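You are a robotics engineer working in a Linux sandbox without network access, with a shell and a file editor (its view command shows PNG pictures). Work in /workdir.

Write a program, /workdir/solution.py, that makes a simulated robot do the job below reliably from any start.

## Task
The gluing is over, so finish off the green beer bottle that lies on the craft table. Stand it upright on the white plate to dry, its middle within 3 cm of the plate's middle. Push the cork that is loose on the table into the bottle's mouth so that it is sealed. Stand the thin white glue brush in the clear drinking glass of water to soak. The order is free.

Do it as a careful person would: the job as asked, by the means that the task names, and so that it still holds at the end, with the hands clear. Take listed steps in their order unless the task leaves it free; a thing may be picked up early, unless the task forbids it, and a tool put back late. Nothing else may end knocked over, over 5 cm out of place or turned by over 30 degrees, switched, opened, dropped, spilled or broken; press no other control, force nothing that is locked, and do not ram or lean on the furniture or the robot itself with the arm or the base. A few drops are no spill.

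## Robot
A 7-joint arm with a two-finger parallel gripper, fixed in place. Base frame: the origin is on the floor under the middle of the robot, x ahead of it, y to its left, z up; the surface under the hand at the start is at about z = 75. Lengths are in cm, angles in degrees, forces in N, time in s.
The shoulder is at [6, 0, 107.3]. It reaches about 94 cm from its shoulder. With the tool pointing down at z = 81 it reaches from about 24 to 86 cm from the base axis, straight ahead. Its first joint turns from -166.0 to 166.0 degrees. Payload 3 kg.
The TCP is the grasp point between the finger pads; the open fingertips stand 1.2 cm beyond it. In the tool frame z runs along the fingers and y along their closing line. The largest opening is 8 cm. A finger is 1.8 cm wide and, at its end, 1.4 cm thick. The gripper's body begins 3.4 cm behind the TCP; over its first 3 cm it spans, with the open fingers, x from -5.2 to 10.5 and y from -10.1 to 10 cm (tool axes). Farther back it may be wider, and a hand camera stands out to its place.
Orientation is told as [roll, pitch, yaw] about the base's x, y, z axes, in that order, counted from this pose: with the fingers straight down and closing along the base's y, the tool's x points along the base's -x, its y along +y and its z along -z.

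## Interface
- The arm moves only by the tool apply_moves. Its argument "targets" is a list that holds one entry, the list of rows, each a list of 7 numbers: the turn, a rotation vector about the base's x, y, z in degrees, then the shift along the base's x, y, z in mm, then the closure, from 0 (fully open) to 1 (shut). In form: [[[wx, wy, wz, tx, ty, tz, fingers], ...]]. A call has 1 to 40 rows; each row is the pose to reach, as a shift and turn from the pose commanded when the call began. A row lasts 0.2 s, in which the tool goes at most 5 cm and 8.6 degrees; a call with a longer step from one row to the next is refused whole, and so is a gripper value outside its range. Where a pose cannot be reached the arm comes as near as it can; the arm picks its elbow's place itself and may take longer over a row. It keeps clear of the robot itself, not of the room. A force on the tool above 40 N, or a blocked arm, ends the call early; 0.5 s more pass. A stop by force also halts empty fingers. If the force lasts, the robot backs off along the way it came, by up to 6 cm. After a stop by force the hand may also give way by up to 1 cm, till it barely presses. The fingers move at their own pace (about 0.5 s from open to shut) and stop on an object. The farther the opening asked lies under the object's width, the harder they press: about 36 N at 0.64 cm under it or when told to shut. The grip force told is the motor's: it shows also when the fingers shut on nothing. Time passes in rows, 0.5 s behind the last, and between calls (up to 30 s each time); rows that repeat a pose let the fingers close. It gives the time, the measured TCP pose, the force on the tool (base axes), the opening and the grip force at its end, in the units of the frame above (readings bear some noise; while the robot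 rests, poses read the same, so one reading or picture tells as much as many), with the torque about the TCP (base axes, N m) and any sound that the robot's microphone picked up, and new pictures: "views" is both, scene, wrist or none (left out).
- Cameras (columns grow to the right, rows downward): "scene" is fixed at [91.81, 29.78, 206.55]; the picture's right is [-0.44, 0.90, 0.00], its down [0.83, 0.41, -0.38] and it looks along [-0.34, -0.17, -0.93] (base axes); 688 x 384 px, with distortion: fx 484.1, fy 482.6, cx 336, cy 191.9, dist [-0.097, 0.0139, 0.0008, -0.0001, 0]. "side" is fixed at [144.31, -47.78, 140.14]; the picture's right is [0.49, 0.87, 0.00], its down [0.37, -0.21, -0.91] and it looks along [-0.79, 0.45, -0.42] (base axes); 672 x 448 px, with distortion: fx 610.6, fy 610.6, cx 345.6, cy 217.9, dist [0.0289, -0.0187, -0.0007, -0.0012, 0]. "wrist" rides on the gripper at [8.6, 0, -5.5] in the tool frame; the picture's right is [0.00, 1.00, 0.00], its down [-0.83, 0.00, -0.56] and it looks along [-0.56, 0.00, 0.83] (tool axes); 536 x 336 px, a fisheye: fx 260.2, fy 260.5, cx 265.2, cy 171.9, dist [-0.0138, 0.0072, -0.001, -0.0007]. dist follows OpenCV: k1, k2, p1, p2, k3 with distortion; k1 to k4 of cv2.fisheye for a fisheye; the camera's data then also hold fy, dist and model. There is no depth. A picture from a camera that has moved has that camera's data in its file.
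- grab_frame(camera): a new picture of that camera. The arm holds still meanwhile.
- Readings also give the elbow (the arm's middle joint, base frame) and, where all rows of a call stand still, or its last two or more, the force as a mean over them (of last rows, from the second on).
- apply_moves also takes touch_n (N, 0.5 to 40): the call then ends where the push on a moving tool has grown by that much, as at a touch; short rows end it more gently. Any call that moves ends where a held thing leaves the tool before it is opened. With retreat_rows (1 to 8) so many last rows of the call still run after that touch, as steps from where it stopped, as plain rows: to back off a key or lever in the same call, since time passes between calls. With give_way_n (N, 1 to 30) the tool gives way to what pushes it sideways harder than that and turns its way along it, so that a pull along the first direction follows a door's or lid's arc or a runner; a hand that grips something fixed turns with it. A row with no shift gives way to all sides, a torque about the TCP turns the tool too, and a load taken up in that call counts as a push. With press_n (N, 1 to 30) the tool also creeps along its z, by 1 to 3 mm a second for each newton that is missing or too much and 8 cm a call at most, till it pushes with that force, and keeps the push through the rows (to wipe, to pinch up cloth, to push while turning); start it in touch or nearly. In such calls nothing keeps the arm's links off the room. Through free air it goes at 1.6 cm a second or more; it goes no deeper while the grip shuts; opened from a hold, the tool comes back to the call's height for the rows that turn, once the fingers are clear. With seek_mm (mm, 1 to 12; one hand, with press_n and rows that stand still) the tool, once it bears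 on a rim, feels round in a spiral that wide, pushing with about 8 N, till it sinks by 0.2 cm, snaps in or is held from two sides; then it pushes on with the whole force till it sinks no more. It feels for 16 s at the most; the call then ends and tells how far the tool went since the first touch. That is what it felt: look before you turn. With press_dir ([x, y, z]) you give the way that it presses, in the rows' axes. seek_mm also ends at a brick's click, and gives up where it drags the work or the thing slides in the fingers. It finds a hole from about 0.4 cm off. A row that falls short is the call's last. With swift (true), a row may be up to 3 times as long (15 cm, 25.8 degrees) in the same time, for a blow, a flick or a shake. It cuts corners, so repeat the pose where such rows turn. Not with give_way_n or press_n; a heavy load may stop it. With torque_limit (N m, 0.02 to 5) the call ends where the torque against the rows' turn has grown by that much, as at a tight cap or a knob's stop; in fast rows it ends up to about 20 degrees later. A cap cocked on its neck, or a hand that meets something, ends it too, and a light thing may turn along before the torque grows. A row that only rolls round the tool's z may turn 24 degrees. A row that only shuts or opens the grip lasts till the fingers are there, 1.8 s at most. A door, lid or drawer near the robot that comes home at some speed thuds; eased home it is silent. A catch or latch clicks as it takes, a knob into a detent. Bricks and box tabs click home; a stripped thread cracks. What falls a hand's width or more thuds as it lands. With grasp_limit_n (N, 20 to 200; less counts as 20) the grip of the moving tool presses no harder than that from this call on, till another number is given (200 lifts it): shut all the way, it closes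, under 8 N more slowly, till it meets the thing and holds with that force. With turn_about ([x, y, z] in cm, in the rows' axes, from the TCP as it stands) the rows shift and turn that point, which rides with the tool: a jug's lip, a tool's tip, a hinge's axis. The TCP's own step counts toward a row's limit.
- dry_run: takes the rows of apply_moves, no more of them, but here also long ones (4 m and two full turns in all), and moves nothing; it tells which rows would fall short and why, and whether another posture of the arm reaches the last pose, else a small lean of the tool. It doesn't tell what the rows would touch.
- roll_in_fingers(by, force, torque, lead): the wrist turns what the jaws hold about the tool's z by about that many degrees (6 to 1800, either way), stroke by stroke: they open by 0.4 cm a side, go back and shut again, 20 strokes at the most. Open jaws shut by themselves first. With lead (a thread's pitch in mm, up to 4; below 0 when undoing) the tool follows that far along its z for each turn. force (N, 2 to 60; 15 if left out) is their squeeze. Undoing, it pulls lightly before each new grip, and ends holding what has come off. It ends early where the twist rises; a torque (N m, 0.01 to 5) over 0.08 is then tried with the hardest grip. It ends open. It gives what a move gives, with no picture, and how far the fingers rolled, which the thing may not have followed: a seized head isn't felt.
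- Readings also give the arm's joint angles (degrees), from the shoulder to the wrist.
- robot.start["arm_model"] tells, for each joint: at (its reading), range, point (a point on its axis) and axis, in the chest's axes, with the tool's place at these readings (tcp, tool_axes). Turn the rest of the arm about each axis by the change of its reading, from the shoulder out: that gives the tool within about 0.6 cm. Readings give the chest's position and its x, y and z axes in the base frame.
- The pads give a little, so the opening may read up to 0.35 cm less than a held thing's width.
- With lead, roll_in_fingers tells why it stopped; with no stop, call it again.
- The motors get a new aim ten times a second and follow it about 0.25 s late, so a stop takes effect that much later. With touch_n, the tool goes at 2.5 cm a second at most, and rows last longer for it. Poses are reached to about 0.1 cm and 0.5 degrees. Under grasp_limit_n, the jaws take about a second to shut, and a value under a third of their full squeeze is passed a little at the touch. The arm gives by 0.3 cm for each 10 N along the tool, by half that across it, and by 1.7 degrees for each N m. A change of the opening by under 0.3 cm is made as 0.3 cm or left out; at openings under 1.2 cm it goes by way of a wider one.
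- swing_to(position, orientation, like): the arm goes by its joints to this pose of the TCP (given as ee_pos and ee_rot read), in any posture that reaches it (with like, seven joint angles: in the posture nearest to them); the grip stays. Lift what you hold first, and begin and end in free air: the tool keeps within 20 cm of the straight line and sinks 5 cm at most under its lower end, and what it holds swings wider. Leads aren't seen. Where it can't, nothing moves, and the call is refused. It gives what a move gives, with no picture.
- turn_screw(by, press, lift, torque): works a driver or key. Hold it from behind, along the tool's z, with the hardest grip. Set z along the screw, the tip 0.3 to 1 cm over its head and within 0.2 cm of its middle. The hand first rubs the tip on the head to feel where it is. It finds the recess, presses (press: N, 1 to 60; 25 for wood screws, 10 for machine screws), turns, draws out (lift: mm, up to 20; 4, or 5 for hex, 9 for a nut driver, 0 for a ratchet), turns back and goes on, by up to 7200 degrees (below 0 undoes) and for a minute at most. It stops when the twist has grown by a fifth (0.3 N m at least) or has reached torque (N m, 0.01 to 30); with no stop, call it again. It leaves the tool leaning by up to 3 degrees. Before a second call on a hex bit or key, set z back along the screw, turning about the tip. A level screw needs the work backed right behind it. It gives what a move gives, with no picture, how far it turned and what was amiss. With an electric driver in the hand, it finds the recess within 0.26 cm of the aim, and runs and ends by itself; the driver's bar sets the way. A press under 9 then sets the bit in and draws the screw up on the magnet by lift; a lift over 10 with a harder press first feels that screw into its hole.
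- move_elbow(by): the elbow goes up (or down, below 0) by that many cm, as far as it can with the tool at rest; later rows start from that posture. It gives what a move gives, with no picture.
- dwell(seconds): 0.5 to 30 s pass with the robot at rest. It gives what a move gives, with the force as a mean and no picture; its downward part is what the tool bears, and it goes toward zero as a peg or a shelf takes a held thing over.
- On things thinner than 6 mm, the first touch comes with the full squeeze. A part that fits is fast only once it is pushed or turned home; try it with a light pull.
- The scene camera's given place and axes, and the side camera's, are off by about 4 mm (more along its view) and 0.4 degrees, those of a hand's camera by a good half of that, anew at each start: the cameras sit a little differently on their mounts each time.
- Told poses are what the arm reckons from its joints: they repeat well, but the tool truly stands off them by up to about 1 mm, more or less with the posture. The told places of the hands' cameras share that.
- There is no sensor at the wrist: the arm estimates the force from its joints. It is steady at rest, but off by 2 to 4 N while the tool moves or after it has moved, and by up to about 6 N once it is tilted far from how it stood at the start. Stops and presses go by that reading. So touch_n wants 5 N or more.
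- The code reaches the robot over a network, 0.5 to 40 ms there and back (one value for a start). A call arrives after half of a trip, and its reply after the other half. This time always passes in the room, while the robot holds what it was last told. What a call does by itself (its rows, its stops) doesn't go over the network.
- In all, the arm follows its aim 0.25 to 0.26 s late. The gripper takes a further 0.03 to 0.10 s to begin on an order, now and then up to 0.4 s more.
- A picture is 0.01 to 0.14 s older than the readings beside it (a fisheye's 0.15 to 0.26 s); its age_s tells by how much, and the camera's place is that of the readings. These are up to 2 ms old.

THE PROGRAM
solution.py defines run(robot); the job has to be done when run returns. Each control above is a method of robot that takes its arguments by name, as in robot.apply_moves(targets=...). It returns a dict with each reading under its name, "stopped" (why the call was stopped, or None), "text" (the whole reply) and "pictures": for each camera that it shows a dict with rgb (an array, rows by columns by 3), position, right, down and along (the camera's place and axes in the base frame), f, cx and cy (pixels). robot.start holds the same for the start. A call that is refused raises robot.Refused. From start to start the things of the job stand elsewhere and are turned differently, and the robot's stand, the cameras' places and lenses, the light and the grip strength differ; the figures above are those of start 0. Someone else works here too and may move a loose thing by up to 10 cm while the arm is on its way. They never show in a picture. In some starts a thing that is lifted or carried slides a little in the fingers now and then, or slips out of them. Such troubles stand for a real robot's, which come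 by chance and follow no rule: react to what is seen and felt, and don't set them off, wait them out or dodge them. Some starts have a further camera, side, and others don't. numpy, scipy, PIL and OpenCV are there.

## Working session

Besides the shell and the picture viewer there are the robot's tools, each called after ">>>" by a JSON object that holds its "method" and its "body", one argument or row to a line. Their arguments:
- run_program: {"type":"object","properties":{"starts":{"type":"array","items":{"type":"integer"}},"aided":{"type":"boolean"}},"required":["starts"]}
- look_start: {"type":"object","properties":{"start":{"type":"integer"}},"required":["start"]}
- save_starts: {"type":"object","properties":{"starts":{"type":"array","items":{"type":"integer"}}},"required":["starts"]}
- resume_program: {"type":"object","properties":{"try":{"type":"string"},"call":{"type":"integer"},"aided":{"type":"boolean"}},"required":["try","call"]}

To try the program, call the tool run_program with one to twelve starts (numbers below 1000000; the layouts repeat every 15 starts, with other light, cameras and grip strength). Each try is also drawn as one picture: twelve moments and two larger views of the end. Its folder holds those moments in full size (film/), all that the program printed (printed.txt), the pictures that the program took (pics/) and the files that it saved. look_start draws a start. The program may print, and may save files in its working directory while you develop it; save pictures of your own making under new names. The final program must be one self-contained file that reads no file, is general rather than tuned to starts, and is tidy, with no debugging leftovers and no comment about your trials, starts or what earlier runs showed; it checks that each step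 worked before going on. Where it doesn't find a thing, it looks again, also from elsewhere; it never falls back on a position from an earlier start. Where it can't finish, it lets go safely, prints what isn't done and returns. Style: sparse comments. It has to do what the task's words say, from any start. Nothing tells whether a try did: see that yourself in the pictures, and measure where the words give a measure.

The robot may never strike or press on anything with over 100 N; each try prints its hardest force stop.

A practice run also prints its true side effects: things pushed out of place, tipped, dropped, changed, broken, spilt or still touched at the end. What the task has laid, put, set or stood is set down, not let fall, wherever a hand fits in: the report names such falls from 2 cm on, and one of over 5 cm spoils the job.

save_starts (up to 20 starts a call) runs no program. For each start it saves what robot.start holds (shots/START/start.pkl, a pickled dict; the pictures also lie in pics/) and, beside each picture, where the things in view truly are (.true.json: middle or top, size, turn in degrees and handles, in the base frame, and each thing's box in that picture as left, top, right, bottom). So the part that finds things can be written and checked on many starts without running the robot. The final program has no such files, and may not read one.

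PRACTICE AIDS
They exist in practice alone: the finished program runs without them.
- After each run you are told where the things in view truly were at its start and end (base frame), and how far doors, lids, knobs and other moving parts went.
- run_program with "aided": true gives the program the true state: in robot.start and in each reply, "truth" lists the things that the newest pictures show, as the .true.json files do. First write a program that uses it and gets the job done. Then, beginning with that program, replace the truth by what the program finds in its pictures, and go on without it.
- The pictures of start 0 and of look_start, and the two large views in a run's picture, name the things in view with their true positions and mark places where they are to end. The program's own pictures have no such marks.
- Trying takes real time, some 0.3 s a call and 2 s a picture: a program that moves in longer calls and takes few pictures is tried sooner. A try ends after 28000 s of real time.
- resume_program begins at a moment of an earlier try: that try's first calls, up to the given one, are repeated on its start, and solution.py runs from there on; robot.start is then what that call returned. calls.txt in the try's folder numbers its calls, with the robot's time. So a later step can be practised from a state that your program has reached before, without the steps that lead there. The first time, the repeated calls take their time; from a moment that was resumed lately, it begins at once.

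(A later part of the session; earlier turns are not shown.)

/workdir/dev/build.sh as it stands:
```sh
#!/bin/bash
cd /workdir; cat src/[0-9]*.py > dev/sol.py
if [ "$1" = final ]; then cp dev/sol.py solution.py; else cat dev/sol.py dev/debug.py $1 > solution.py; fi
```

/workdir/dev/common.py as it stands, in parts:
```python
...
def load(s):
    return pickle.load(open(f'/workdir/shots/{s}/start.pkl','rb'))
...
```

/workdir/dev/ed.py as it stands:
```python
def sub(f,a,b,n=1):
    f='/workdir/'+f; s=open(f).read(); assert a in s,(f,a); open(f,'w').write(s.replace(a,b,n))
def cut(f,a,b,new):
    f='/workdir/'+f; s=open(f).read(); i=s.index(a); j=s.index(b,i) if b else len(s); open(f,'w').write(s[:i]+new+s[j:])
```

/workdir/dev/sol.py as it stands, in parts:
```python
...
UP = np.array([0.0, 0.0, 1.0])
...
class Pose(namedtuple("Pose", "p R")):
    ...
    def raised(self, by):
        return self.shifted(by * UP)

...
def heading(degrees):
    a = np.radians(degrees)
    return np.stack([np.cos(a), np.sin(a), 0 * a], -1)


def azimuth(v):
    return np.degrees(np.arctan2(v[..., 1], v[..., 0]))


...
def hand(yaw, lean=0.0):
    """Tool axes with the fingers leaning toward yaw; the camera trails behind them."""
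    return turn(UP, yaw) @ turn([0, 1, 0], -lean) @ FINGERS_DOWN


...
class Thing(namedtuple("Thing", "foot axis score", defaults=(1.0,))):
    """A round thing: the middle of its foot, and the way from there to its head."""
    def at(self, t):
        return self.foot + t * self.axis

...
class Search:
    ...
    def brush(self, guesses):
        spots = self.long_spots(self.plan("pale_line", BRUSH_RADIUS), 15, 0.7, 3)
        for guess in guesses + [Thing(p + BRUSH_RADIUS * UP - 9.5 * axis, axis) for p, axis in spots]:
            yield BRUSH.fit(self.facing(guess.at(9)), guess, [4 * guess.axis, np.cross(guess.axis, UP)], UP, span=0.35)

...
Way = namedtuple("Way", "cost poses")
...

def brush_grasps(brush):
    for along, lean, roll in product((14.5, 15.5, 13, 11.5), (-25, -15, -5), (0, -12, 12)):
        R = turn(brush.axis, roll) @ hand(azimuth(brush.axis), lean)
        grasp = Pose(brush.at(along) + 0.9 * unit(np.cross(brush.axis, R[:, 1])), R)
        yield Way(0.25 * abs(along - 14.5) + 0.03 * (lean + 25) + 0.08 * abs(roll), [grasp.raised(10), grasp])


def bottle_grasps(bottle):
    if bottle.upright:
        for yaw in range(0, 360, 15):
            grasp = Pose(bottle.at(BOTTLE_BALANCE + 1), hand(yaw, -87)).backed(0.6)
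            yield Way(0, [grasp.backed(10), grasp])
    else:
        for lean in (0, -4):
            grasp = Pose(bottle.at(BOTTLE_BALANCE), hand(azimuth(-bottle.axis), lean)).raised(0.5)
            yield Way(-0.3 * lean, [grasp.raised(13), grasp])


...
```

>>> {"method": "run_program", "body": {
  "starts": [312,313,314,323,15008,450008,7777,91234,604215,333335,820001,271828]
}}

```text
start 312: the program ran to its end; ended at 181 s after 122 calls; force stops 0; side effects: none; picture: runs/027_start312/film.png
truly, at the start (base frame, cm): beer bottle middle [36.4, 19.0, 78.7], turned -148.0 degrees; plate top [65.9, 29.8, 75.3], turned 86.0 degrees; glue brush middle [44.3, 38.1, 75.4], turned -110.0 degrees; rinsing glass middle [54.8, -1.7, 80.0], turned -95.0 degrees; yellow sand jar middle [62.5, 8.5, 78.9], turned 82.0 degrees; blue sand jar lid middle [30.0, -4.5, 82.6], turned 78.0 degrees; funnel middle [42.7, -12.6, 79.1], turned -70.0 degrees; small spray bottle trigger middle [34.0, -23.0, 93.0], turned to -0.0 degrees (shut 0.0, open 20.0); mixing cup middle [56.5, -14.5, 78.0], turned 90.0 degrees; blue sand jar middle [30.0, -4.5, 78.9], turned 78.0 degrees; red sand jar lid middle [30.8, -14.0, 82.6], turned 87.0 degrees; yellow sand jar lid middle [70.5, 2.5, 75.5], turned 90.0 degrees; red sand jar middle [30.8, -14.0, 78.9], turned 87.0 degrees; glue jar lid middle [32.8, 26.9, 75.7], turned 89.0 degrees; plate middle [65.9, 29.8, 76.1], turned 86.0 degrees
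truly, at the end (base frame, cm): beer bottle middle [65.7, 30.5, 89.3], turned -139.0 degrees; plate top [65.9, 29.8, 75.3], turned 86.0 degrees; rinsing glass middle [54.8, -1.7, 80.0], turned -95.0 degrees; bottle cork middle [65.7, 30.5, 102.9], turned 105.0 degrees
truly, parts that move: small spray bottle trigger turns from 0 (shut) to 20 (open) degrees: -0 at the start, -0 to -0 on the way, -0 at the end; banding wheel plate turns from 0 (shut) to 360 (open) degrees: -0 at the start, -0 to -0 on the way, -0 at the end; spares drawer slides from 0 (shut) to 95 (open) mm: 0 at the start, 0 to 0 on the way, 0 at the end; sticks drawer slides from 0 (shut) to 95 (open) mm: 0 at the start, 0 to 0 on the way, 0 at the end; tubes drawer slides from 0 (shut) to 95 (open) mm: 0 at the start, 0 to 0 on the way, 0 at the end; dial turns from 0 (shut) to 355 (open) degrees: 0 at the start, 0 to 0 on the way, 0 at the end; corks drawer slides from 0 (shut) to 95 (open) mm: 0 at the start, 0 to 0 on the way, 0 at the end; kitchen scale tare button slides from 0 (shut) to 2 (open) mm: -0 at the start, -0 to -0 on the way, -0 at the end
Done.

start 313: the program ran to its end; ended at 186 s after 122 calls; force stops 0; side effects: none; picture: runs/027_start313/film.png
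truly, at the start (base frame, cm): beer bottle middle [41.4, 19.0, 78.7], turned -148.0 degrees; plate top [75.0, 25.6, 75.3], turned -91.0 degrees; glue brush middle [52.0, 44.2, 75.4], turned 150.0 degrees; rinsing glass middle [72.8, -5.5, 80.0], turned -89.0 degrees; small spray bottle trigger middle [39.0, -23.0, 93.0], turned to -0.0 degrees (shut 0.0, open 20.0); red sand jar lid middle [35.8, -14.0, 82.6], turned 87.0 degrees; blue sand jar lid middle [35.0, -4.5, 82.6], turned 78.0 degrees; funnel middle [47.7, -12.6, 79.1], turned -70.0 degrees; small spray bottle middle [36.0, -23.5, 86.2], turned -170.0 degrees; mixing cup middle [61.5, -14.5, 78.0], turned 90.0 degrees; red sand jar middle [35.8, -14.0, 78.9], turned 87.0 degrees; blue sand jar middle [35.0, -4.5, 78.9], turned 78.0 degrees; banding wheel plate middle [43.5, -35.5, 80.5], turned to -0.0 degrees (shut 0.0, open 360.0); yellow sand jar middle [67.5, 8.5, 78.9], turned 82.0 degrees
truly, at the end (base frame, cm): beer bottle middle [75.0, 25.3, 89.3], turned 151.0 degrees; plate top [75.0, 25.6, 75.3], turned -91.0 degrees; glue brush middle [73.7, -7.2, 83.6], turned 117.0 degrees; rinsing glass middle [72.8, -5.5, 80.0], turned -89.0 degrees; bottle cork middle [75.0, 25.3, 102.9], turned 103.0 degrees
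truly, parts that move: small spray bottle trigger turns from 0 (shut) to 20 (open) degrees: -0 at the start, -0 to -0 on the way, -0 at the end; banding wheel plate turns from 0 (shut) to 360 (open) degrees: -0 at the start, -0 to -0 on the way, -0 at the end; spares drawer slides from 0 (shut) to 95 (open) mm: 0 at the start, 0 to 0 on the way, 0 at the end; dial turns from 0 (shut) to 355 (open) degrees: 0 at the start, 0 to 0 on the way, 0 at the end; tubes drawer slides from 0 (shut) to 95 (open) mm: 0 at the start, 0 to 0 on the way, 0 at the end; sticks drawer slides from 0 (shut) to 95 (open) mm: 0 at the start, 0 to 0 on the way, 0 at the end; corks drawer slides from 0 (shut) to 95 (open) mm: 0 at the start, 0 to 0 on the way, 0 at the end
Done.

start 314: the program ran to its end; ended at 195 s after 128 calls; force stops 0; side effects: none; picture: runs/027_start314/film.png
truly, at the start (base frame, cm): beer bottle middle [36.4, 19.0, 78.7], turned -148.0 degrees; plate top [63.4, 26.0, 75.3], turned -99.0 degrees; glue brush middle [44.3, 38.2, 75.4], turned -110.0 degrees; rinsing glass middle [54.8, -3.1, 80.0], turned 65.0 degrees; paint bottle cap middle [28.9, 45.6, 86.2], turned 110.0 degrees; paint bottle cap middle [30.0, 43.7, 85.0], turned 60.0 degrees; pink paint tube cap middle [31.5, 42.3, 84.5], turned 37.0 degrees; white paint tube cap middle [32.5, 45.8, 84.6], turned 108.0 degrees; purple paint tube cap middle [26.5, 43.6, 84.5], turned -67.0 degrees; pink paint tube middle [31.2, 42.6, 80.0], turned 37.0 degrees; white paint tube middle [32.0, 45.7, 80.1], turned 108.0 degrees; purple paint tube middle [27.1, 43.9, 80.1], turned -67.0 degrees; paint bottle middle [28.9, 45.6, 81.0], turned 110.0 degrees; paint bottle middle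 [30.0, 43.7, 80.4], turned 60.0 degrees; glue jar middle [32.8, 35.4, 79.7], turned 90.0 degrees; flame tin middle [29.5, 44.9, 79.6], turned 90.0 degrees
truly, at the end (base frame, cm): beer bottle middle [63.7, 25.5, 89.3], turned 32.0 degrees; plate top [63.4, 26.0, 75.3], turned -99.0 degrees; glue brush middle [56.7, -2.6, 83.6], turned -163.0 degrees; rinsing glass middle [54.8, -3.1, 80.0], turned 65.0 degrees; bottle cork middle [63.7, 25.5, 102.9], turned 87.0 degrees
truly, parts that move: small spray bottle trigger turns from 0 (shut) to 20 (open) degrees: -0 at the start, -0 to -0 on the way, -0 at the end; banding wheel plate turns from 0 (shut) to 360 (open) degrees: -0 at the start, -0 to -0 on the way, -0 at the end; spares drawer slides from 0 (shut) to 95 (open) mm: 0 at the start, 0 to 0 on the way, 0 at the end; sticks drawer slides from 0 (shut) to 95 (open) mm: 0 at the start, 0 to 0 on the way, 0 at the end; tubes drawer slides from 0 (shut) to 95 (open) mm: 0 at the start, 0 to 0 on the way, 0 at the end; corks drawer slides from 0 (shut) to 95 (open) mm: 0 at the start, 0 to 0 on the way, 0 at the end; dial turns from 0 (shut) to 355 (open) degrees: 0 at the start, 0 to 0 on the way, 0 at the end; kitchen scale tare button slides from 0 (shut) to 2 (open) mm: -0 at the start, -0 to -0 on the way, -0 at the end
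Done.

start 323: the program ran to its end; ended at 187 s after 127 calls; force stops 0; side effects: none; picture: runs/027_start323/film.png
truly, at the start (base frame, cm): beer bottle middle [48.6, 61.0, 78.7], turned 32.0 degrees; plate top [19.7, 51.8, 75.3], turned -8.0 degrees; glue brush middle [39.1, 32.6, 75.4], turned -10.0 degrees; rinsing glass middle [26.2, 81.4, 80.0], turned -85.0 degrees; plate middle [19.7, 51.8, 76.1], turned -8.0 degrees; teaspoon middle [19.0, 34.5, 75.7], turned 4.0 degrees; yellow sand jar middle [22.5, 71.5, 78.9], turned -98.0 degrees; bottle cork middle [2.0, 70.0, 76.6], turned -90.0 degrees
truly, at the end (base frame, cm): beer bottle middle [19.9, 51.3, 89.3], turned 62.0 degrees; plate top [19.7, 51.8, 75.3], turned -8.0 degrees; glue brush middle [26.0, 83.4, 83.6], turned -80.0 degrees; rinsing glass middle [26.2, 81.4, 80.0], turned -85.0 degrees; bottle cork middle [19.9, 51.3, 102.9], turned -129.0 degrees
truly, parts that move: small spray bottle trigger turns from 0 (shut) to 20 (open) degrees: -0 at the start, -0 to -0 on the way, -0 at the end
Done.

start 15008: the program ran to its end; ended at 180 s after 124 calls; force stops 0; side effects: none; picture: runs/027_start15008/film.png
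truly, at the start (base frame, cm): beer bottle middle [48.6, 61.0, 78.7], turned 32.0 degrees; plate top [19.7, 51.8, 75.3], turned -8.0 degrees; glue brush middle [39.1, 32.6, 75.4], turned -10.0 degrees; rinsing glass middle [26.2, 81.4, 80.0], turned -85.0 degrees; plate middle [19.7, 51.8, 76.1], turned -8.0 degrees; teaspoon middle [19.0, 34.5, 75.7], turned 4.0 degrees
truly, at the end (base frame, cm): beer bottle middle [20.1, 51.5, 89.3], turned 61.0 degrees; plate top [19.7, 51.8, 75.3], turned -8.0 degrees; glue brush middle [25.2, 83.1, 83.6], turned -59.0 degrees; rinsing glass middle [26.2, 81.4, 80.0], turned -85.0 degrees; bottle cork middle [20.1, 51.5, 102.9], turned -102.0 degrees
truly, parts that move: small spray bottle trigger turns from 0 (shut) to 20 (open) degrees: -0 at the start, -0 to -0 on the way, -0 at the end
Done.

start 450008: the program ran to its end; ended at 187 s after 126 calls; force stops 0; side effects: none; picture: runs/027_start450008/film.png
truly, at the start (base frame, cm): beer bottle middle [48.6, 61.0, 78.7], turned 32.0 degrees; plate top [19.7, 51.8, 75.3], turned -8.0 degrees; glue brush middle [39.1, 32.6, 75.4], turned -10.0 degrees; rinsing glass middle [26.2, 81.4, 80.0], turned -85.0 degrees; paint bottle cap middle [56.1, 34.4, 86.2], turned -70.0 degrees; white paint tube cap middle [52.5, 34.2, 84.6], turned -72.0 degrees; paint bottle cap middle [55.0, 36.3, 85.0], turned -120.0 degrees; pink paint tube cap middle [53.5, 37.8, 84.5], turned -143.0 degrees; purple paint tube cap middle [58.5, 36.4, 84.5], turned 113.0 degrees; pink paint tube middle [53.8, 37.4, 80.0], turned -143.0 degrees; paint bottle middle [56.1, 34.4, 81.0], turned -70.0 degrees; paint bottle middle [55.0, 36.3, 80.4], turned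 -120.0 degrees; purple paint tube middle [57.9, 36.1, 80.1], turned 113.0 degrees; flame tin middle [55.5, 35.1, 79.6], turned -90.0 degrees; glue jar middle [52.2, 44.7, 79.7], turned -90.0 degrees; teaspoon middle [19.0, 34.5, 75.7], turned 4.0 degrees
truly, at the end (base frame, cm): beer bottle middle [20.1, 51.3, 89.3], turned 61.0 degrees; plate top [19.7, 51.8, 75.3], turned -8.0 degrees; glue brush middle [25.2, 83.1, 83.6], turned -59.0 degrees; rinsing glass middle [26.2, 81.4, 80.0], turned -85.0 degrees; bottle cork middle [20.1, 51.3, 102.9], turned -128.0 degrees
truly, parts that move: small spray bottle trigger turns from 0 (shut) to 20 (open) degrees: -0 at the start, -0 to -0 on the way, -0 at the end
Done.

start 7777: the program ran to its end; ended at 188 s after 126 calls; force stops 0; side effects: none; picture: runs/027_start7777/film.png
truly, at the start (base frame, cm): beer bottle middle [41.4, 19.0, 78.7], turned -148.0 degrees; plate top [64.6, 29.3, 75.3], turned 90.0 degrees; glue brush middle [50.8, 44.1, 75.4], turned 173.0 degrees; rinsing glass middle [63.7, -2.7, 80.0], turned 165.0 degrees; paint bottle cap middle [33.9, 45.6, 86.2], turned 110.0 degrees; paint bottle cap middle [35.0, 43.7, 85.0], turned 60.0 degrees; pink paint tube cap middle [36.5, 42.2, 84.5], turned 37.0 degrees; purple paint tube cap middle [31.5, 43.6, 84.5], turned -67.0 degrees; white paint tube cap middle [37.5, 45.8, 84.6], turned 108.0 degrees; glue jar middle [37.8, 35.3, 79.7], turned 90.0 degrees; pink paint tube middle [36.2, 42.6, 80.0], turned 37.0 degrees; purple paint tube middle [32.1, 43.9, 80.1], turned -67.0 degrees; paint bottle middle [35.0, 43.7, 80.4], turned 60.0 degrees; white paint tube middle [37.0, 45.7, 80.1], turned 108.0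 degrees; paint bottle middle [33.9, 45.6, 81.0], turned 110.0 degrees; flame tin middle [34.5, 44.9, 79.6], turned 90.0 degrees
truly, at the end (base frame, cm): beer bottle middle [64.8, 29.3, 89.3], turned 150.0 degrees; plate top [64.6, 29.3, 75.3], turned 90.0 degrees; glue brush middle [65.6, -2.2, 83.6], turned -161.0 degrees; rinsing glass middle [63.7, -2.7, 80.0], turned 165.0 degrees; bottle cork middle [64.8, 29.3, 102.9], turned 128.0 degrees
truly, parts that move: small spray bottle trigger turns from 0 (shut) to 20 (open) degrees: -0 at the start, -0 to -0 on the way, -0 at the end; banding wheel plate turns from 0 (shut) to 360 (open) degrees: -0 at the start, -0 to -0 on the way, -0 at the end; spares drawer slides from 0 (shut) to 95 (open) mm: 0 at the start, 0 to 0 on the way, 0 at the end; sticks drawer slides from 0 (shut) to 95 (open) mm: 0 at the start, 0 to 0 on the way, 0 at the end; tubes drawer slides from 0 (shut) to 95 (open) mm: 0 at the start, 0 to 0 on the way, 0 at the end; corks drawer slides from 0 (shut) to 95 (open) mm: 0 at the start, 0 to 0 on the way, 0 at the end; dial turns from 0 (shut) to 355 (open) degrees: 0 at the start, 0 to 0 on the way, 0 at the end; paper drawer slides from 0 (shut) to 320 (open) mm: 0 at the start, 0 to 0 on the way, 0 at the end
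Done.

start 91234: the program ran to its end; ended at 240 s after 158 calls; force stops 0; side effects: none; picture: runs/027_start91234/film.png
truly, at the start (base frame, cm): beer bottle middle [41.4, 14.0, 78.7], turned -148.0 degrees; plate top [73.6, 22.7, 75.3], turned -76.0 degrees; glue brush middle [56.0, 33.1, 75.4], turned -99.0 degrees; rinsing glass middle [59.3, -6.9, 80.0], turned 26.0 degrees; small spray bottle trigger middle [39.0, -28.0, 93.0], turned to -0.0 degrees (shut 0.0, open 20.0); blue sand jar lid middle [35.0, -9.5, 82.6], turned 78.0 degrees; funnel middle [47.7, -17.6, 79.1], turned -70.0 degrees; mixing cup middle [61.5, -19.5, 78.0], turned 90.0 degrees; red sand jar lid middle [35.8, -19.0, 82.6], turned 87.0 degrees; yellow sand jar middle [67.5, 3.5, 78.9], turned 82.0 degrees; blue sand jar middle [35.0, -9.5, 78.9], turned 78.0 degrees; red sand jar middle [35.8, -19.0, 78.9], turned 87.0 degrees; small spray bottle middle [36.0, -28.5, 86.2], turned -170.0 degrees; yellow sand jar lid middle [75.5, -2.5, 75.5], turned 90.0 degrees; sponge middle [74.5, -22.5, 76.6]
truly, at the end (base frame, cm): beer bottle middle [73.8, 22.6, 89.3], turned 140.0 degrees; plate top [73.6, 22.7, 75.3], turned -76.0 degrees; glue brush middle [61.1, -6.2, 83.6], turned -160.0 degrees; rinsing glass middle [59.3, -6.9, 80.0], turned 26.0 degrees; bottle cork middle [73.8, 22.6, 102.9], turned 106.0 degrees
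truly, parts that move: small spray bottle trigger turns from 0 (shut) to 20 (open) degrees: -0 at the start, -0 to -0 on the way, -0 at the end; banding wheel plate turns from 0 (shut) to 360 (open) degrees: -0 at the start, -0 to -0 on the way, -0 at the end; spares drawer slides from 0 (shut) to 95 (open) mm: 0 at the start, 0 to 0 on the way, 0 at the end; tubes drawer slides from 0 (shut) to 95 (open) mm: 0 at the start, 0 to 0 on the way, 0 at the end; sticks drawer slides from 0 (shut) to 95 (open) mm: 0 at the start, 0 to 0 on the way, 0 at the end; corks drawer slides from 0 (shut) to 95 (open) mm: 0 at the start, 0 to 0 on the way, 0 at the end; dial turns from 0 (shut) to 355 (open) degrees: 0 at the start, 0 to 0 on the way, 0 at the end
soak_brush: something is in the way at the brush
Done.

start 604215: the program ran to its end; ended at 191 s after 125 calls; force stops 0; side effects: none; picture: runs/027_start604215/film.png
truly, at the start (base frame, cm): beer bottle middle [41.4, 14.0, 78.7], turned -148.0 degrees; plate top [64.6, 24.3, 75.3], turned 90.0 degrees; glue brush middle [49.3, 33.1, 75.4], turned -110.0 degrees; rinsing glass middle [62.7, -9.6, 80.0], turned 19.0 degrees; paint bottle cap middle [33.9, 40.6, 86.2], turned 110.0 degrees; purple paint tube cap middle [31.5, 38.6, 84.5], turned -67.0 degrees; paint bottle cap middle [35.0, 38.7, 85.0], turned 60.0 degrees; white paint tube cap middle [37.5, 40.8, 84.6], turned 108.0 degrees; pink paint tube cap middle [36.5, 37.2, 84.5], turned 37.0 degrees; purple paint tube middle [32.1, 38.9, 80.1], turned -67.0 degrees; paint bottle middle [33.9, 40.6, 81.0], turned 110.0 degrees; white paint tube middle [37.0, 40.7, 80.1], turned 108.0 degrees; pink paint tube middle [36.2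, 37.6, 80.0], turned 37.0 degrees; paint bottle middle [35.0, 38.7, 80.4], turned 60.0 degrees; flame tin middle [34.5, 39.9, 79.6], turned 90.0 degrees; glue jar middle [37.8, 30.3, 79.7], turned 90.0 degrees
truly, at the end (base frame, cm): beer bottle middle [64.5, 24.3, 89.3], turned 151.0 degrees; plate top [64.6, 24.3, 75.3], turned 90.0 degrees; glue brush middle [64.7, -9.9, 83.6], turned 177.0 degrees; rinsing glass middle [62.7, -9.6, 80.0], turned 19.0 degrees; bottle cork middle [64.5, 24.3, 102.9], turned 111.0 degrees
truly, parts that move: small spray bottle trigger turns from 0 (shut) to 20 (open) degrees: -0 at the start, -0 to -0 on the way, -0 at the end; banding wheel plate turns from 0 (shut) to 360 (open) degrees: -0 at the start, -0 to -0 on the way, -0 at the end; spares drawer slides from 0 (shut) to 95 (open) mm: 0 at the start, 0 to 0 on the way, 0 at the end; tubes drawer slides from 0 (shut) to 95 (open) mm: 0 at the start, 0 to 0 on the way, 0 at the end; sticks drawer slides from 0 (shut) to 95 (open) mm: 0 at the start, 0 to 0 on the way, 0 at the end; corks drawer slides from 0 (shut) to 95 (open) mm: 0 at the start, 0 to 0 on the way, 0 at the end; dial turns from 0 (shut) to 355 (open) degrees: 0 at the start, 0 to 0 on the way, 0 at the end
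Done.

start 333335: the program ran to its end; ended at 192 s after 123 calls; force stops 0; side effects: none; picture: runs/027_start333335/film.png
truly, at the start (base frame, cm): beer bottle middle [46.4, 19.0, 78.7], turned -148.0 degrees; plate top [77.6, 27.9, 75.3], turned -6.0 degrees; glue brush middle [54.3, 38.1, 75.4], turned -110.0 degrees; rinsing glass middle [51.8, -0.8, 80.0], turned -85.0 degrees; small spray bottle trigger middle [44.0, -23.0, 93.0], turned to -0.0 degrees (shut 0.0, open 20.0); red sand jar lid middle [40.8, -14.0, 82.6], turned 87.0 degrees; small spray bottle middle [41.0, -23.5, 86.2], turned -170.0 degrees; blue sand jar lid middle [40.0, -4.5, 82.6], turned 78.0 degrees; red sand jar middle [40.8, -14.0, 78.9], turned 87.0 degrees; blue sand jar middle [40.0, -4.5, 78.9], turned 78.0 degrees; funnel middle [52.7, -12.6, 79.1], turned -70.0 degrees; banding wheel plate middle [48.5, -35.5, 80.5], turned to -0.0 degrees (shut 0.0, open 360.0)
truly, at the end (base frame, cm): beer bottle middle [77.6, 27.6, 89.3], turned 110.0 degrees; plate top [77.6, 27.9, 75.3], turned -6.0 degrees; glue brush middle [50.0, -0.2, 83.7], turned -19.0 degrees; rinsing glass middle [51.8, -0.8, 80.0], turned -85.0 degrees; bottle cork middle [77.6, 27.6, 102.9], turned 104.0 degrees
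truly, parts that move: small spray bottle trigger turns from 0 (shut) to 20 (open) degrees: -0 at the start, -0 to -0 on the way, -0 at the end; banding wheel plate turns from 0 (shut) to 360 (open) degrees: -0 at the start, -0 to -0 on the way, -0 at the end; spares drawer slides from 0 (shut) to 95 (open) mm: 0 at the start, 0 to 0 on the way, 0 at the end; sticks drawer slides from 0 (shut) to 95 (open) mm: 0 at the start, 0 to 0 on the way, 0 at the end; dial turns from 0 (shut) to 355 (open) degrees: 0 at the start, 0 to 0 on the way, 0 at the end; tubes drawer slides from 0 (shut) to 95 (open) mm: 0 at the start, 0 to 0 on the way, 0 at the end; corks drawer slides from 0 (shut) to 95 (open) mm: 0 at the start, 0 to 0 on the way, 0 at the end
Done.

start 820001: the program ran to its end; ended at 187 s after 126 calls; force stops 0; side effects: none; picture: runs/027_start820001/film.png
truly, at the start (base frame, cm): beer bottle middle [41.4, 24.0, 78.7], turned -148.0 degrees; plate top [70.8, 33.0, 75.3], turned -10.0 degrees; glue brush middle [49.3, 43.1, 75.4], turned -110.0 degrees; rinsing glass middle [60.3, 3.2, 80.0], turned 175.0 degrees; small spray bottle trigger middle [39.0, -18.0, 93.0], turned to -0.0 degrees (shut 0.0, open 20.0); small spray bottle middle [36.0, -18.5, 86.2], turned -170.0 degrees; red sand jar lid middle [35.8, -9.0, 82.6], turned 87.0 degrees; funnel middle [47.7, -7.6, 79.1], turned -70.0 degrees; mixing cup middle [61.5, -9.5, 78.0], turned 90.0 degrees; banding wheel plate middle [43.5, -30.5, 80.5], turned to -0.0 degrees (shut 0.0, open 360.0); blue sand jar lid middle [35.0, 0.5, 82.6], turned 78.0 degrees; red sand jar middle [35.8, -9.0, 78.9], turned 87.0 degrees; banding wheel middle [43.5, -30.5, 77.3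], turned 90.0 degrees; blue sand jar middle [35.0, 0.5, 78.9], turned 78.0 degrees; sponge middle [74.5, -12.5, 76.6]; water bowl middle [70.0, -29.0, 77.8], turned 90.0 degrees
truly, at the end (base frame, cm): beer bottle middle [70.5, 32.6, 89.3], turned 111.0 degrees; plate top [70.8, 33.0, 75.3], turned -11.0 degrees; glue brush middle [62.1, 3.9, 83.6], turned -160.0 degrees; rinsing glass middle [60.3, 3.2, 80.0], turned 175.0 degrees; bottle cork middle [70.5, 32.6, 102.9], turned 105.0 degrees
truly, parts that move: small spray bottle trigger turns from 0 (shut) to 20 (open) degrees: -0 at the start, -0 to -0 on the way, -0 at the end; banding wheel plate turns from 0 (shut) to 360 (open) degrees: -0 at the start, -0 to -0 on the way, -0 at the end; spares drawer slides from 0 (shut) to 95 (open) mm: 0 at the start, 0 to 0 on the way, 0 at the end; dial turns from 0 (shut) to 355 (open) degrees: 0 at the start, 0 to 0 on the way, 0 at the end; kitchen scale tare button slides from 0 (shut) to 2 (open) mm: -0 at the start, -0 to -0 on the way, -0 at the end; tubes drawer slides from 0 (shut) to 95 (open) mm: 0 at the start, 0 to 0 on the way, 0 at the end
Done.

start 271828: the program ran to its end; ended at 190 s after 124 calls; force stops 0; side effects: none; picture: runs/027_start271828/film.png
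truly, at the start (base frame, cm): beer bottle middle [41.4, 19.0, 78.7], turned -148.0 degrees; plate top [75.0, 25.6, 75.3], turned -91.0 degrees; glue brush middle [52.0, 44.2, 75.4], turned 150.0 degrees; rinsing glass middle [72.8, -5.5, 80.0], turned -89.0 degrees; small spray bottle trigger middle [39.0, -23.0, 93.0], turned to -0.0 degrees (shut 0.0, open 20.0); blue sand jar lid middle [35.0, -4.5, 82.6], turned 78.0 degrees; red sand jar lid middle [35.8, -14.0, 82.6], turned 87.0 degrees; funnel middle [47.7, -12.6, 79.1], turned -70.0 degrees; blue sand jar middle [35.0, -4.5, 78.9], turned 78.0 degrees; red sand jar middle [35.8, -14.0, 78.9], turned 87.0 degrees; small spray bottle middle [36.0, -23.5, 86.2], turned -170.0 degrees; mixing cup middle [61.5, -14.5, 78.0], turned 90.0 degrees; yellow sand jar middle [67.5, 8.5, 78.9], turned 82.0 degrees; yellow sand jar lid middle [75.5, 2.5, 75.5], turned 90.0 degrees
truly, at the end (base frame, cm): beer bottle middle [75.0, 25.5, 89.3], turned 41.0 degrees; plate top [75.0, 25.6, 75.3], turned -91.0 degrees; glue brush middle [73.7, -7.2, 83.6], turned 118.0 degrees; rinsing glass middle [72.8, -5.5, 80.0], turned -89.0 degrees; bottle cork middle [75.0, 25.5, 102.9], turned 102.0 degrees
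truly, parts that move: small spray bottle trigger turns from 0 (shut) to 20 (open) degrees: -0 at the start, -0 to -0 on the way, -0 at the end; banding wheel plate turns from 0 (shut) to 360 (open) degrees: -0 at the start, -0 to -0 on the way, -0 at the end; spares drawer slides from 0 (shut) to 95 (open) mm: 0 at the start, 0 to 0 on the way, 0 at the end; sticks drawer slides from 0 (shut) to 95 (open) mm: 0 at the start, 0 to 0 on the way, 0 at the end; tubes drawer slides from 0 (shut) to 95 (open) mm: 0 at the start, 0 to 0 on the way, 0 at the end; dial turns from 0 (shut) to 355 (open) degrees: 0 at the start, 0 to 0 on the way, 0 at the end; corks drawer slides from 0 (shut) to 95 (open) mm: 0 at the start, 0 to 0 on the way, 0 at the end; paper drawer slides from 0 (shut) to 320 (open) mm: 0 at the start, 0 to 0 on the way, 0 at the end
Done.
```

```bash
cd /workdir; ls runs/027_start312/pics | grep png | tail -9 | tr '\n' ' '; echo; sed -n 24,36p runs/027_start91234/calls.txt | tr '\n' ';'; ls runs/027_start91234/pics | grep png | sed -n 12,20p | tr '\n' ' '; cp solution.py dev/final_v2.py
python - <<'E'
import cv2,glob,numpy as np
a=sorted(glob.glob('runs/027_start312/pics/*wrist.png')); b=sorted(glob.glob('runs/027_start91234/pics/*wrist.png'))
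print(a[-6],a[-5],b[10],b[11])
I=[cv2.imread(f) for f in (a[-6],a[-4],b[10],b[11])]
cv2.imwrite('view/m.png',np.vstack([np.hstack(I[:2]),np.hstack(I[2:])]))
E
```

```text
114_wrist.png 129_wrist.png 131_wrist.png 134_wrist.png 136_wrist.png 138_wrist.png 140_wrist.png 143_wrist.png 145_wrist.png 
24 31.1 s swing_to;25 31.1 s grab_frame;26 33.2 s apply_moves;27 35.6 s swing_to;28 35.7 s grab_frame;29 37.2 s apply_moves;30 41.4 s apply_moves;31 42.1 s apply_moves;32 43.4 s apply_moves;33 43.5 s grab_frame;34 45.2 s apply_moves;35 46.9 s swing_to;36 48.5 s swing_to;018_wrist.png 020_wrist.png 022_wrist.png 026_wrist.png 029_wrist.png 032_wrist.png 039_scene.png 043_wrist.png 045_scene.png runs/027_start312/pics/134_wrist.png runs/027_start312/pics/136_wrist.png runs/027_start91234/pics/029_wrist.png runs/027_start91234/pics/032_wrist.png
```

View /workdir/view/m.png

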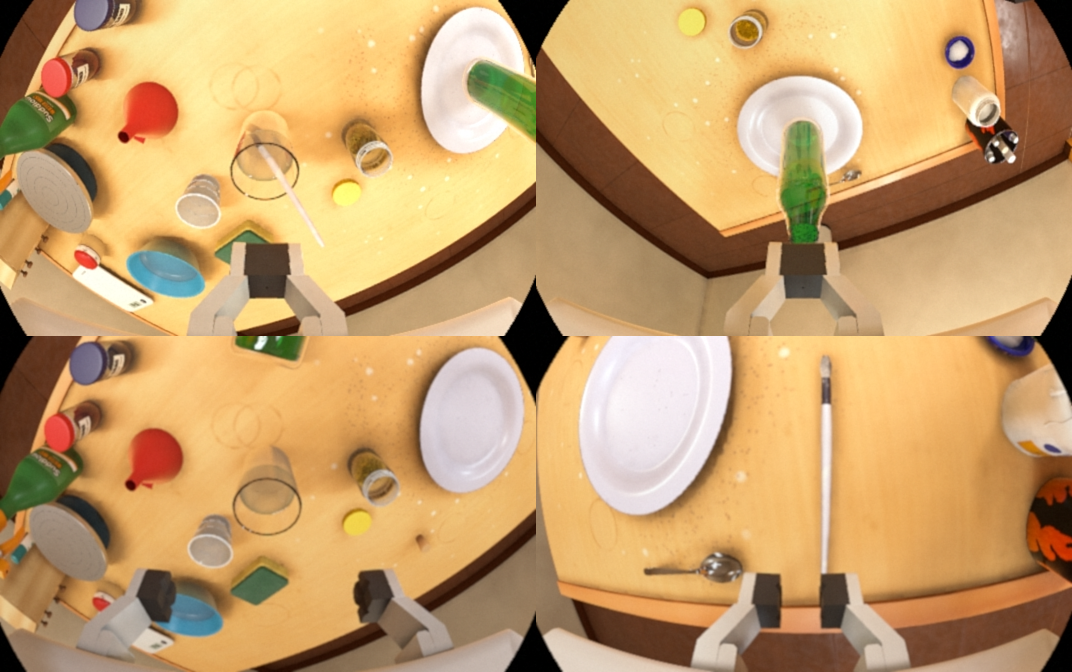

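```bash
cd /workdir; cat > dev/r3.py <<'E'
def _run(robot):
    print(robot.start['text'][:700])
E
bash dev/build.sh dev/r3.py; python - <<'E'
import json,glob,numpy as np
for f in sorted(glob.glob('/workdir/runs/027_start91234/pics/*wrist.json'))[11:24:11]+sorted(glob.glob('/workdir/runs/025_start304/pics/*wrist.json'))[11:12]:
    j=json.load(open(f)); print(f[-30:],np.round(j['position'],2),np.round(j['along'],3),np.round(j['right'],3),j.get('age_s'))
E
```

```text
start91234/pics/032_wrist.json [53.91 33.   94.66] [ 0.231  0.123 -0.965] [-0.966  0.15  -0.212] 0.191
start91234/pics/072_wrist.json [55.3  28.53 92.43] [ 0.076  0.482 -0.873] [-0.989  0.15  -0.003] 0.18
5_start304/pics/033_wrist.json [56.23 32.35 94.82] [ 0.021  0.153 -0.988] [-0.988  0.151  0.002] 0.195
```

>>> {"method": "resume_program", "body": {
  "try": "027_start91234",
  "call": 30,
  "aided": true
}}

```text
start 91234: the program ran to its end; ended at 41 s after 2 calls; force stops 0; side effects: none; picture: runs/028_start91234/film.png
truly, at the start (base frame, cm): beer bottle middle [41.4, 14.0, 78.7], turned -148.0 degrees; plate top [73.6, 22.7, 75.3], turned -76.0 degrees; glue brush middle [56.0, 33.1, 75.4], turned -99.0 degrees; rinsing glass middle [59.3, -6.9, 80.0], turned 26.0 degrees; small spray bottle trigger middle [39.0, -28.0, 93.0], turned to -0.0 degrees (shut 0.0, open 20.0); blue sand jar lid middle [35.0, -9.5, 82.6], turned 78.0 degrees; funnel middle [47.7, -17.6, 79.1], turned -70.0 degrees; mixing cup middle [61.5, -19.5, 78.0], turned 90.0 degrees; red sand jar lid middle [35.8, -19.0, 82.6], turned 87.0 degrees; yellow sand jar middle [67.5, 3.5, 78.9], turned 82.0 degrees; blue sand jar middle [35.0, -9.5, 78.9], turned 78.0 degrees; red sand jar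 middle [35.8, -19.0, 78.9], turned 87.0 degrees; small spray bottle middle [36.0, -28.5, 86.2], turned -170.0 degrees; yellow sand jar lid middle [75.5, -2.5, 75.5], turned 90.0 degrees; sponge middle [74.5, -22.5, 76.6]
truly, at the end (base frame, cm): beer bottle middle [41.4, 14.0, 78.7], turned -148.0 degrees; plate top [73.6, 22.7, 75.3], turned -76.0 degrees; glue brush middle [56.0, 33.1, 75.4], turned -99.0 degrees; rinsing glass middle [59.3, -6.9, 80.0], turned 26.0 degrees; teaspoon middle [71.0, 40.5, 75.7], turned -176.0 degrees; glue jar middle [37.8, 30.4, 79.7], turned 90.0 degrees; pink paint tube middle [36.2, 37.6, 80.0], turned 37.0 degrees; white paint tube cap middle [37.5, 40.9, 84.6], turned 108.0 degrees; pink paint tube cap middle [36.5, 37.3, 84.5], turned 37.0 degrees; paint bottle middle [35.0, 38.7, 80.4], turned 60.0 degrees; flame tin middle [34.5, 39.9, 79.6], turned 90.0 degrees; plate middle [73.6, 22.7, 76.1], turned -76.0 degrees; paint bottle middle [33.9, 40.6, 81.0], turned 110.0 degrees; paint bottle cap middle [35.0, 38.7, 85.0], turned 60.0 degrees; glue jar lid middle [37.8, 21.9, 75.7], turned 89.0 degrees; paint bottle cap middle [33.9, 40.6, 86.2], turned 110.0 degrees
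truly, parts that move: small spray bottle trigger turns from 0 (shut) to 20 (open) degrees: -0 at the start, -0 to -0 on the way, -0 at the end; banding wheel plate turns from 0 (shut) to 360 (open) degrees: -0 at the start, -0 to -0 on the way, -0 at the end; spares drawer slides from 0 (shut) to 95 (open) mm: 0 at the start, 0 to 0 on the way, 0 at the end; tubes drawer slides from 0 (shut) to 95 (open) mm: 0 at the start, 0 to 0 on the way, 0 at the end; sticks drawer slides from 0 (shut) to 95 (open) mm: 0 at the start, 0 to 0 on the way, 0 at the end; corks drawer slides from 0 (shut) to 95 (open) mm: 0 at the start, 0 to 0 on the way, 0 at the end; dial turns from 0 (shut) to 355 (open) degrees: 0 at the start, 0 to 0 on the way, 0 at the end
0 time: 41.4
ee_pos: [56.73, 37.75, 76.92]
ee_rot: [-13.0, 24.4, 75.0]
ft_force: [-0.9, 2.8, -1.7]
wrist_torque: [-0.34, 0.09, 0.0]
opening: 1.61
grip_force: 0.3
joint angles: [33.9, 47.8, 9.9, 92.9, -37.3, 59.7, -11.5]
elbow: [29.2, 17.3, 122.49]
joints allow a turn about the tool's z of: [180.0, -210.0]
chest position: [-0.01, -0.01, 107.31]
chest axes: [[1.0, 0.0, 0.0], [0.0, 1.0, 0.0], [0.0, 0.0, 1.0]]
stopped in row 18: the force on the tool changed by as much as was asked; the commanded pose now lies on the row's line, as far along as the tool got
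0 cpu 0 MB 99
```

```bash
cd /workdir; grep -H 'plan .*soak_brush.*approach' runs/0{1[3-9],2*}_*/log.txt | sed -E 's/runs\/([^/]*)\/.*way \[\(([0-9]+),.*strain (.*) cpu.*/\1 \2 \3/' | awk '$2!=0' | tr '\n' ';'; echo; grep -c 'plan .*soak_brush.*approach' runs/0{1[3-9],2*}_*/log.txt | wc -l
```

```text
019_start78 6 8.1#-2/0.0 0.0#-4/0.0;019_start78 21 6.9#0/0.0 1.4#18/0.0;019_start78 15 8.1#-4/0.0 0.0#-4/0.0;019_start78 30 7.1#0/0.0 1.4#18/0.0;019_start78 6 8.1#-4/0.0 0.0#-4/0.0;019_start78 30 7.6#-2/0.0 1.4#18/0.0;019_start78 6 8.1#-4/0.0 0.0#-4/0.0;019_start78 33 1.4#18/0.0 0.0#-4/0.0;019_start78 33 1.3#18/0.0 0.0#-4/0.0;019_start83 3 8.7#-2/0.0 1.5#18/0.0;021_start109 3 9.2#7/0.0 1.9#0/0.0;021_start112 6 8.6#19/0.0 2.6#0/0.0;021_start112 3 8.9#19/0.0 2.3#18/0.0;022_start112 33 8.0#-2/0.0 0.0#-4/0.0;022_start112 6 8.7#19/0.0 2.6#0/0.0;022_start113 3 8.2#18/0.1 1.1#18/0.0;022_start120 12 8.3#-4/0.0 2.4#0/0.0;022_start121 11 4.1#7/0.0 0.7#0/0.0;022_start124 3 9.3#7/0.0 1.6#0/0.0;022_start126 10 8.1#-2/0.0 0.0#-4/0.0;024_start122 27 6.4#7/0.0 0.7#-4/0.0;024_start129 6 2.2#26/0.0 2.6#0/0.0;024_start131 6 7.0#7/0.0 2.0#-4/0.0;
43
```

```bash
cd /workdir/dev; python - <<'E'
from ed import *
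cut('src/70_job.py','def brush_grasps','def bottle_grasps','''def brush_grasps(brush):
    for along, lean in product((14.5, 15.5, 13, 11.5), (-25, -15, -5)):
        grasp = Pose(brush.at(along) + 0.9 * UP, hand(azimuth(brush.axis), lean))
        yield Way(0.25 * abs(along - 14.5) + 0.03 * (lean + 25), [grasp.raised(10), grasp])


''')
E
cd ..; bash dev/build.sh final; cd dev; python - <<'E'
import sol, final_v2 as old, numpy as np
b=sol.Thing(np.array([50,30,75.4]),sol.heading(70.0))
A=list(sol.brush_grasps(b)); B=list(old.brush_grasps(b))[::3]
print(max(np.abs(a.poses[1].p-c.poses[1].p).max()+np.abs(a.poses[1].R-c.poses[1].R).max()+abs(a.cost-c.cost) for a,c in zip(A,B)))
E
diff ../solution.py final_v2.py | head -20
```

```text
9.094947017729282e-13
851,853c851,854
<     for along, lean in product((14.5, 15.5, 13, 11.5), (-25, -15, -5)):
<         grasp = Pose(brush.at(along) + 0.9 * UP, hand(azimuth(brush.axis), lean))
<         yield Way(0.25 * abs(along - 14.5) + 0.03 * (lean + 25), [grasp.raised(10), grasp])
---
>     for along, lean, roll in product((14.5, 15.5, 13, 11.5), (-25, -15, -5), (0, -12, 12)):
>         R = turn(brush.axis, roll) @ hand(azimuth(brush.axis), lean)
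>         grasp = Pose(brush.at(along) + 0.9 * unit(np.cross(brush.axis, R[:, 1])), R)
>         yield Way(0.25 * abs(along - 14.5) + 0.03 * (lean + 25) + 0.08 * abs(roll), [grasp.raised(10), grasp])
```

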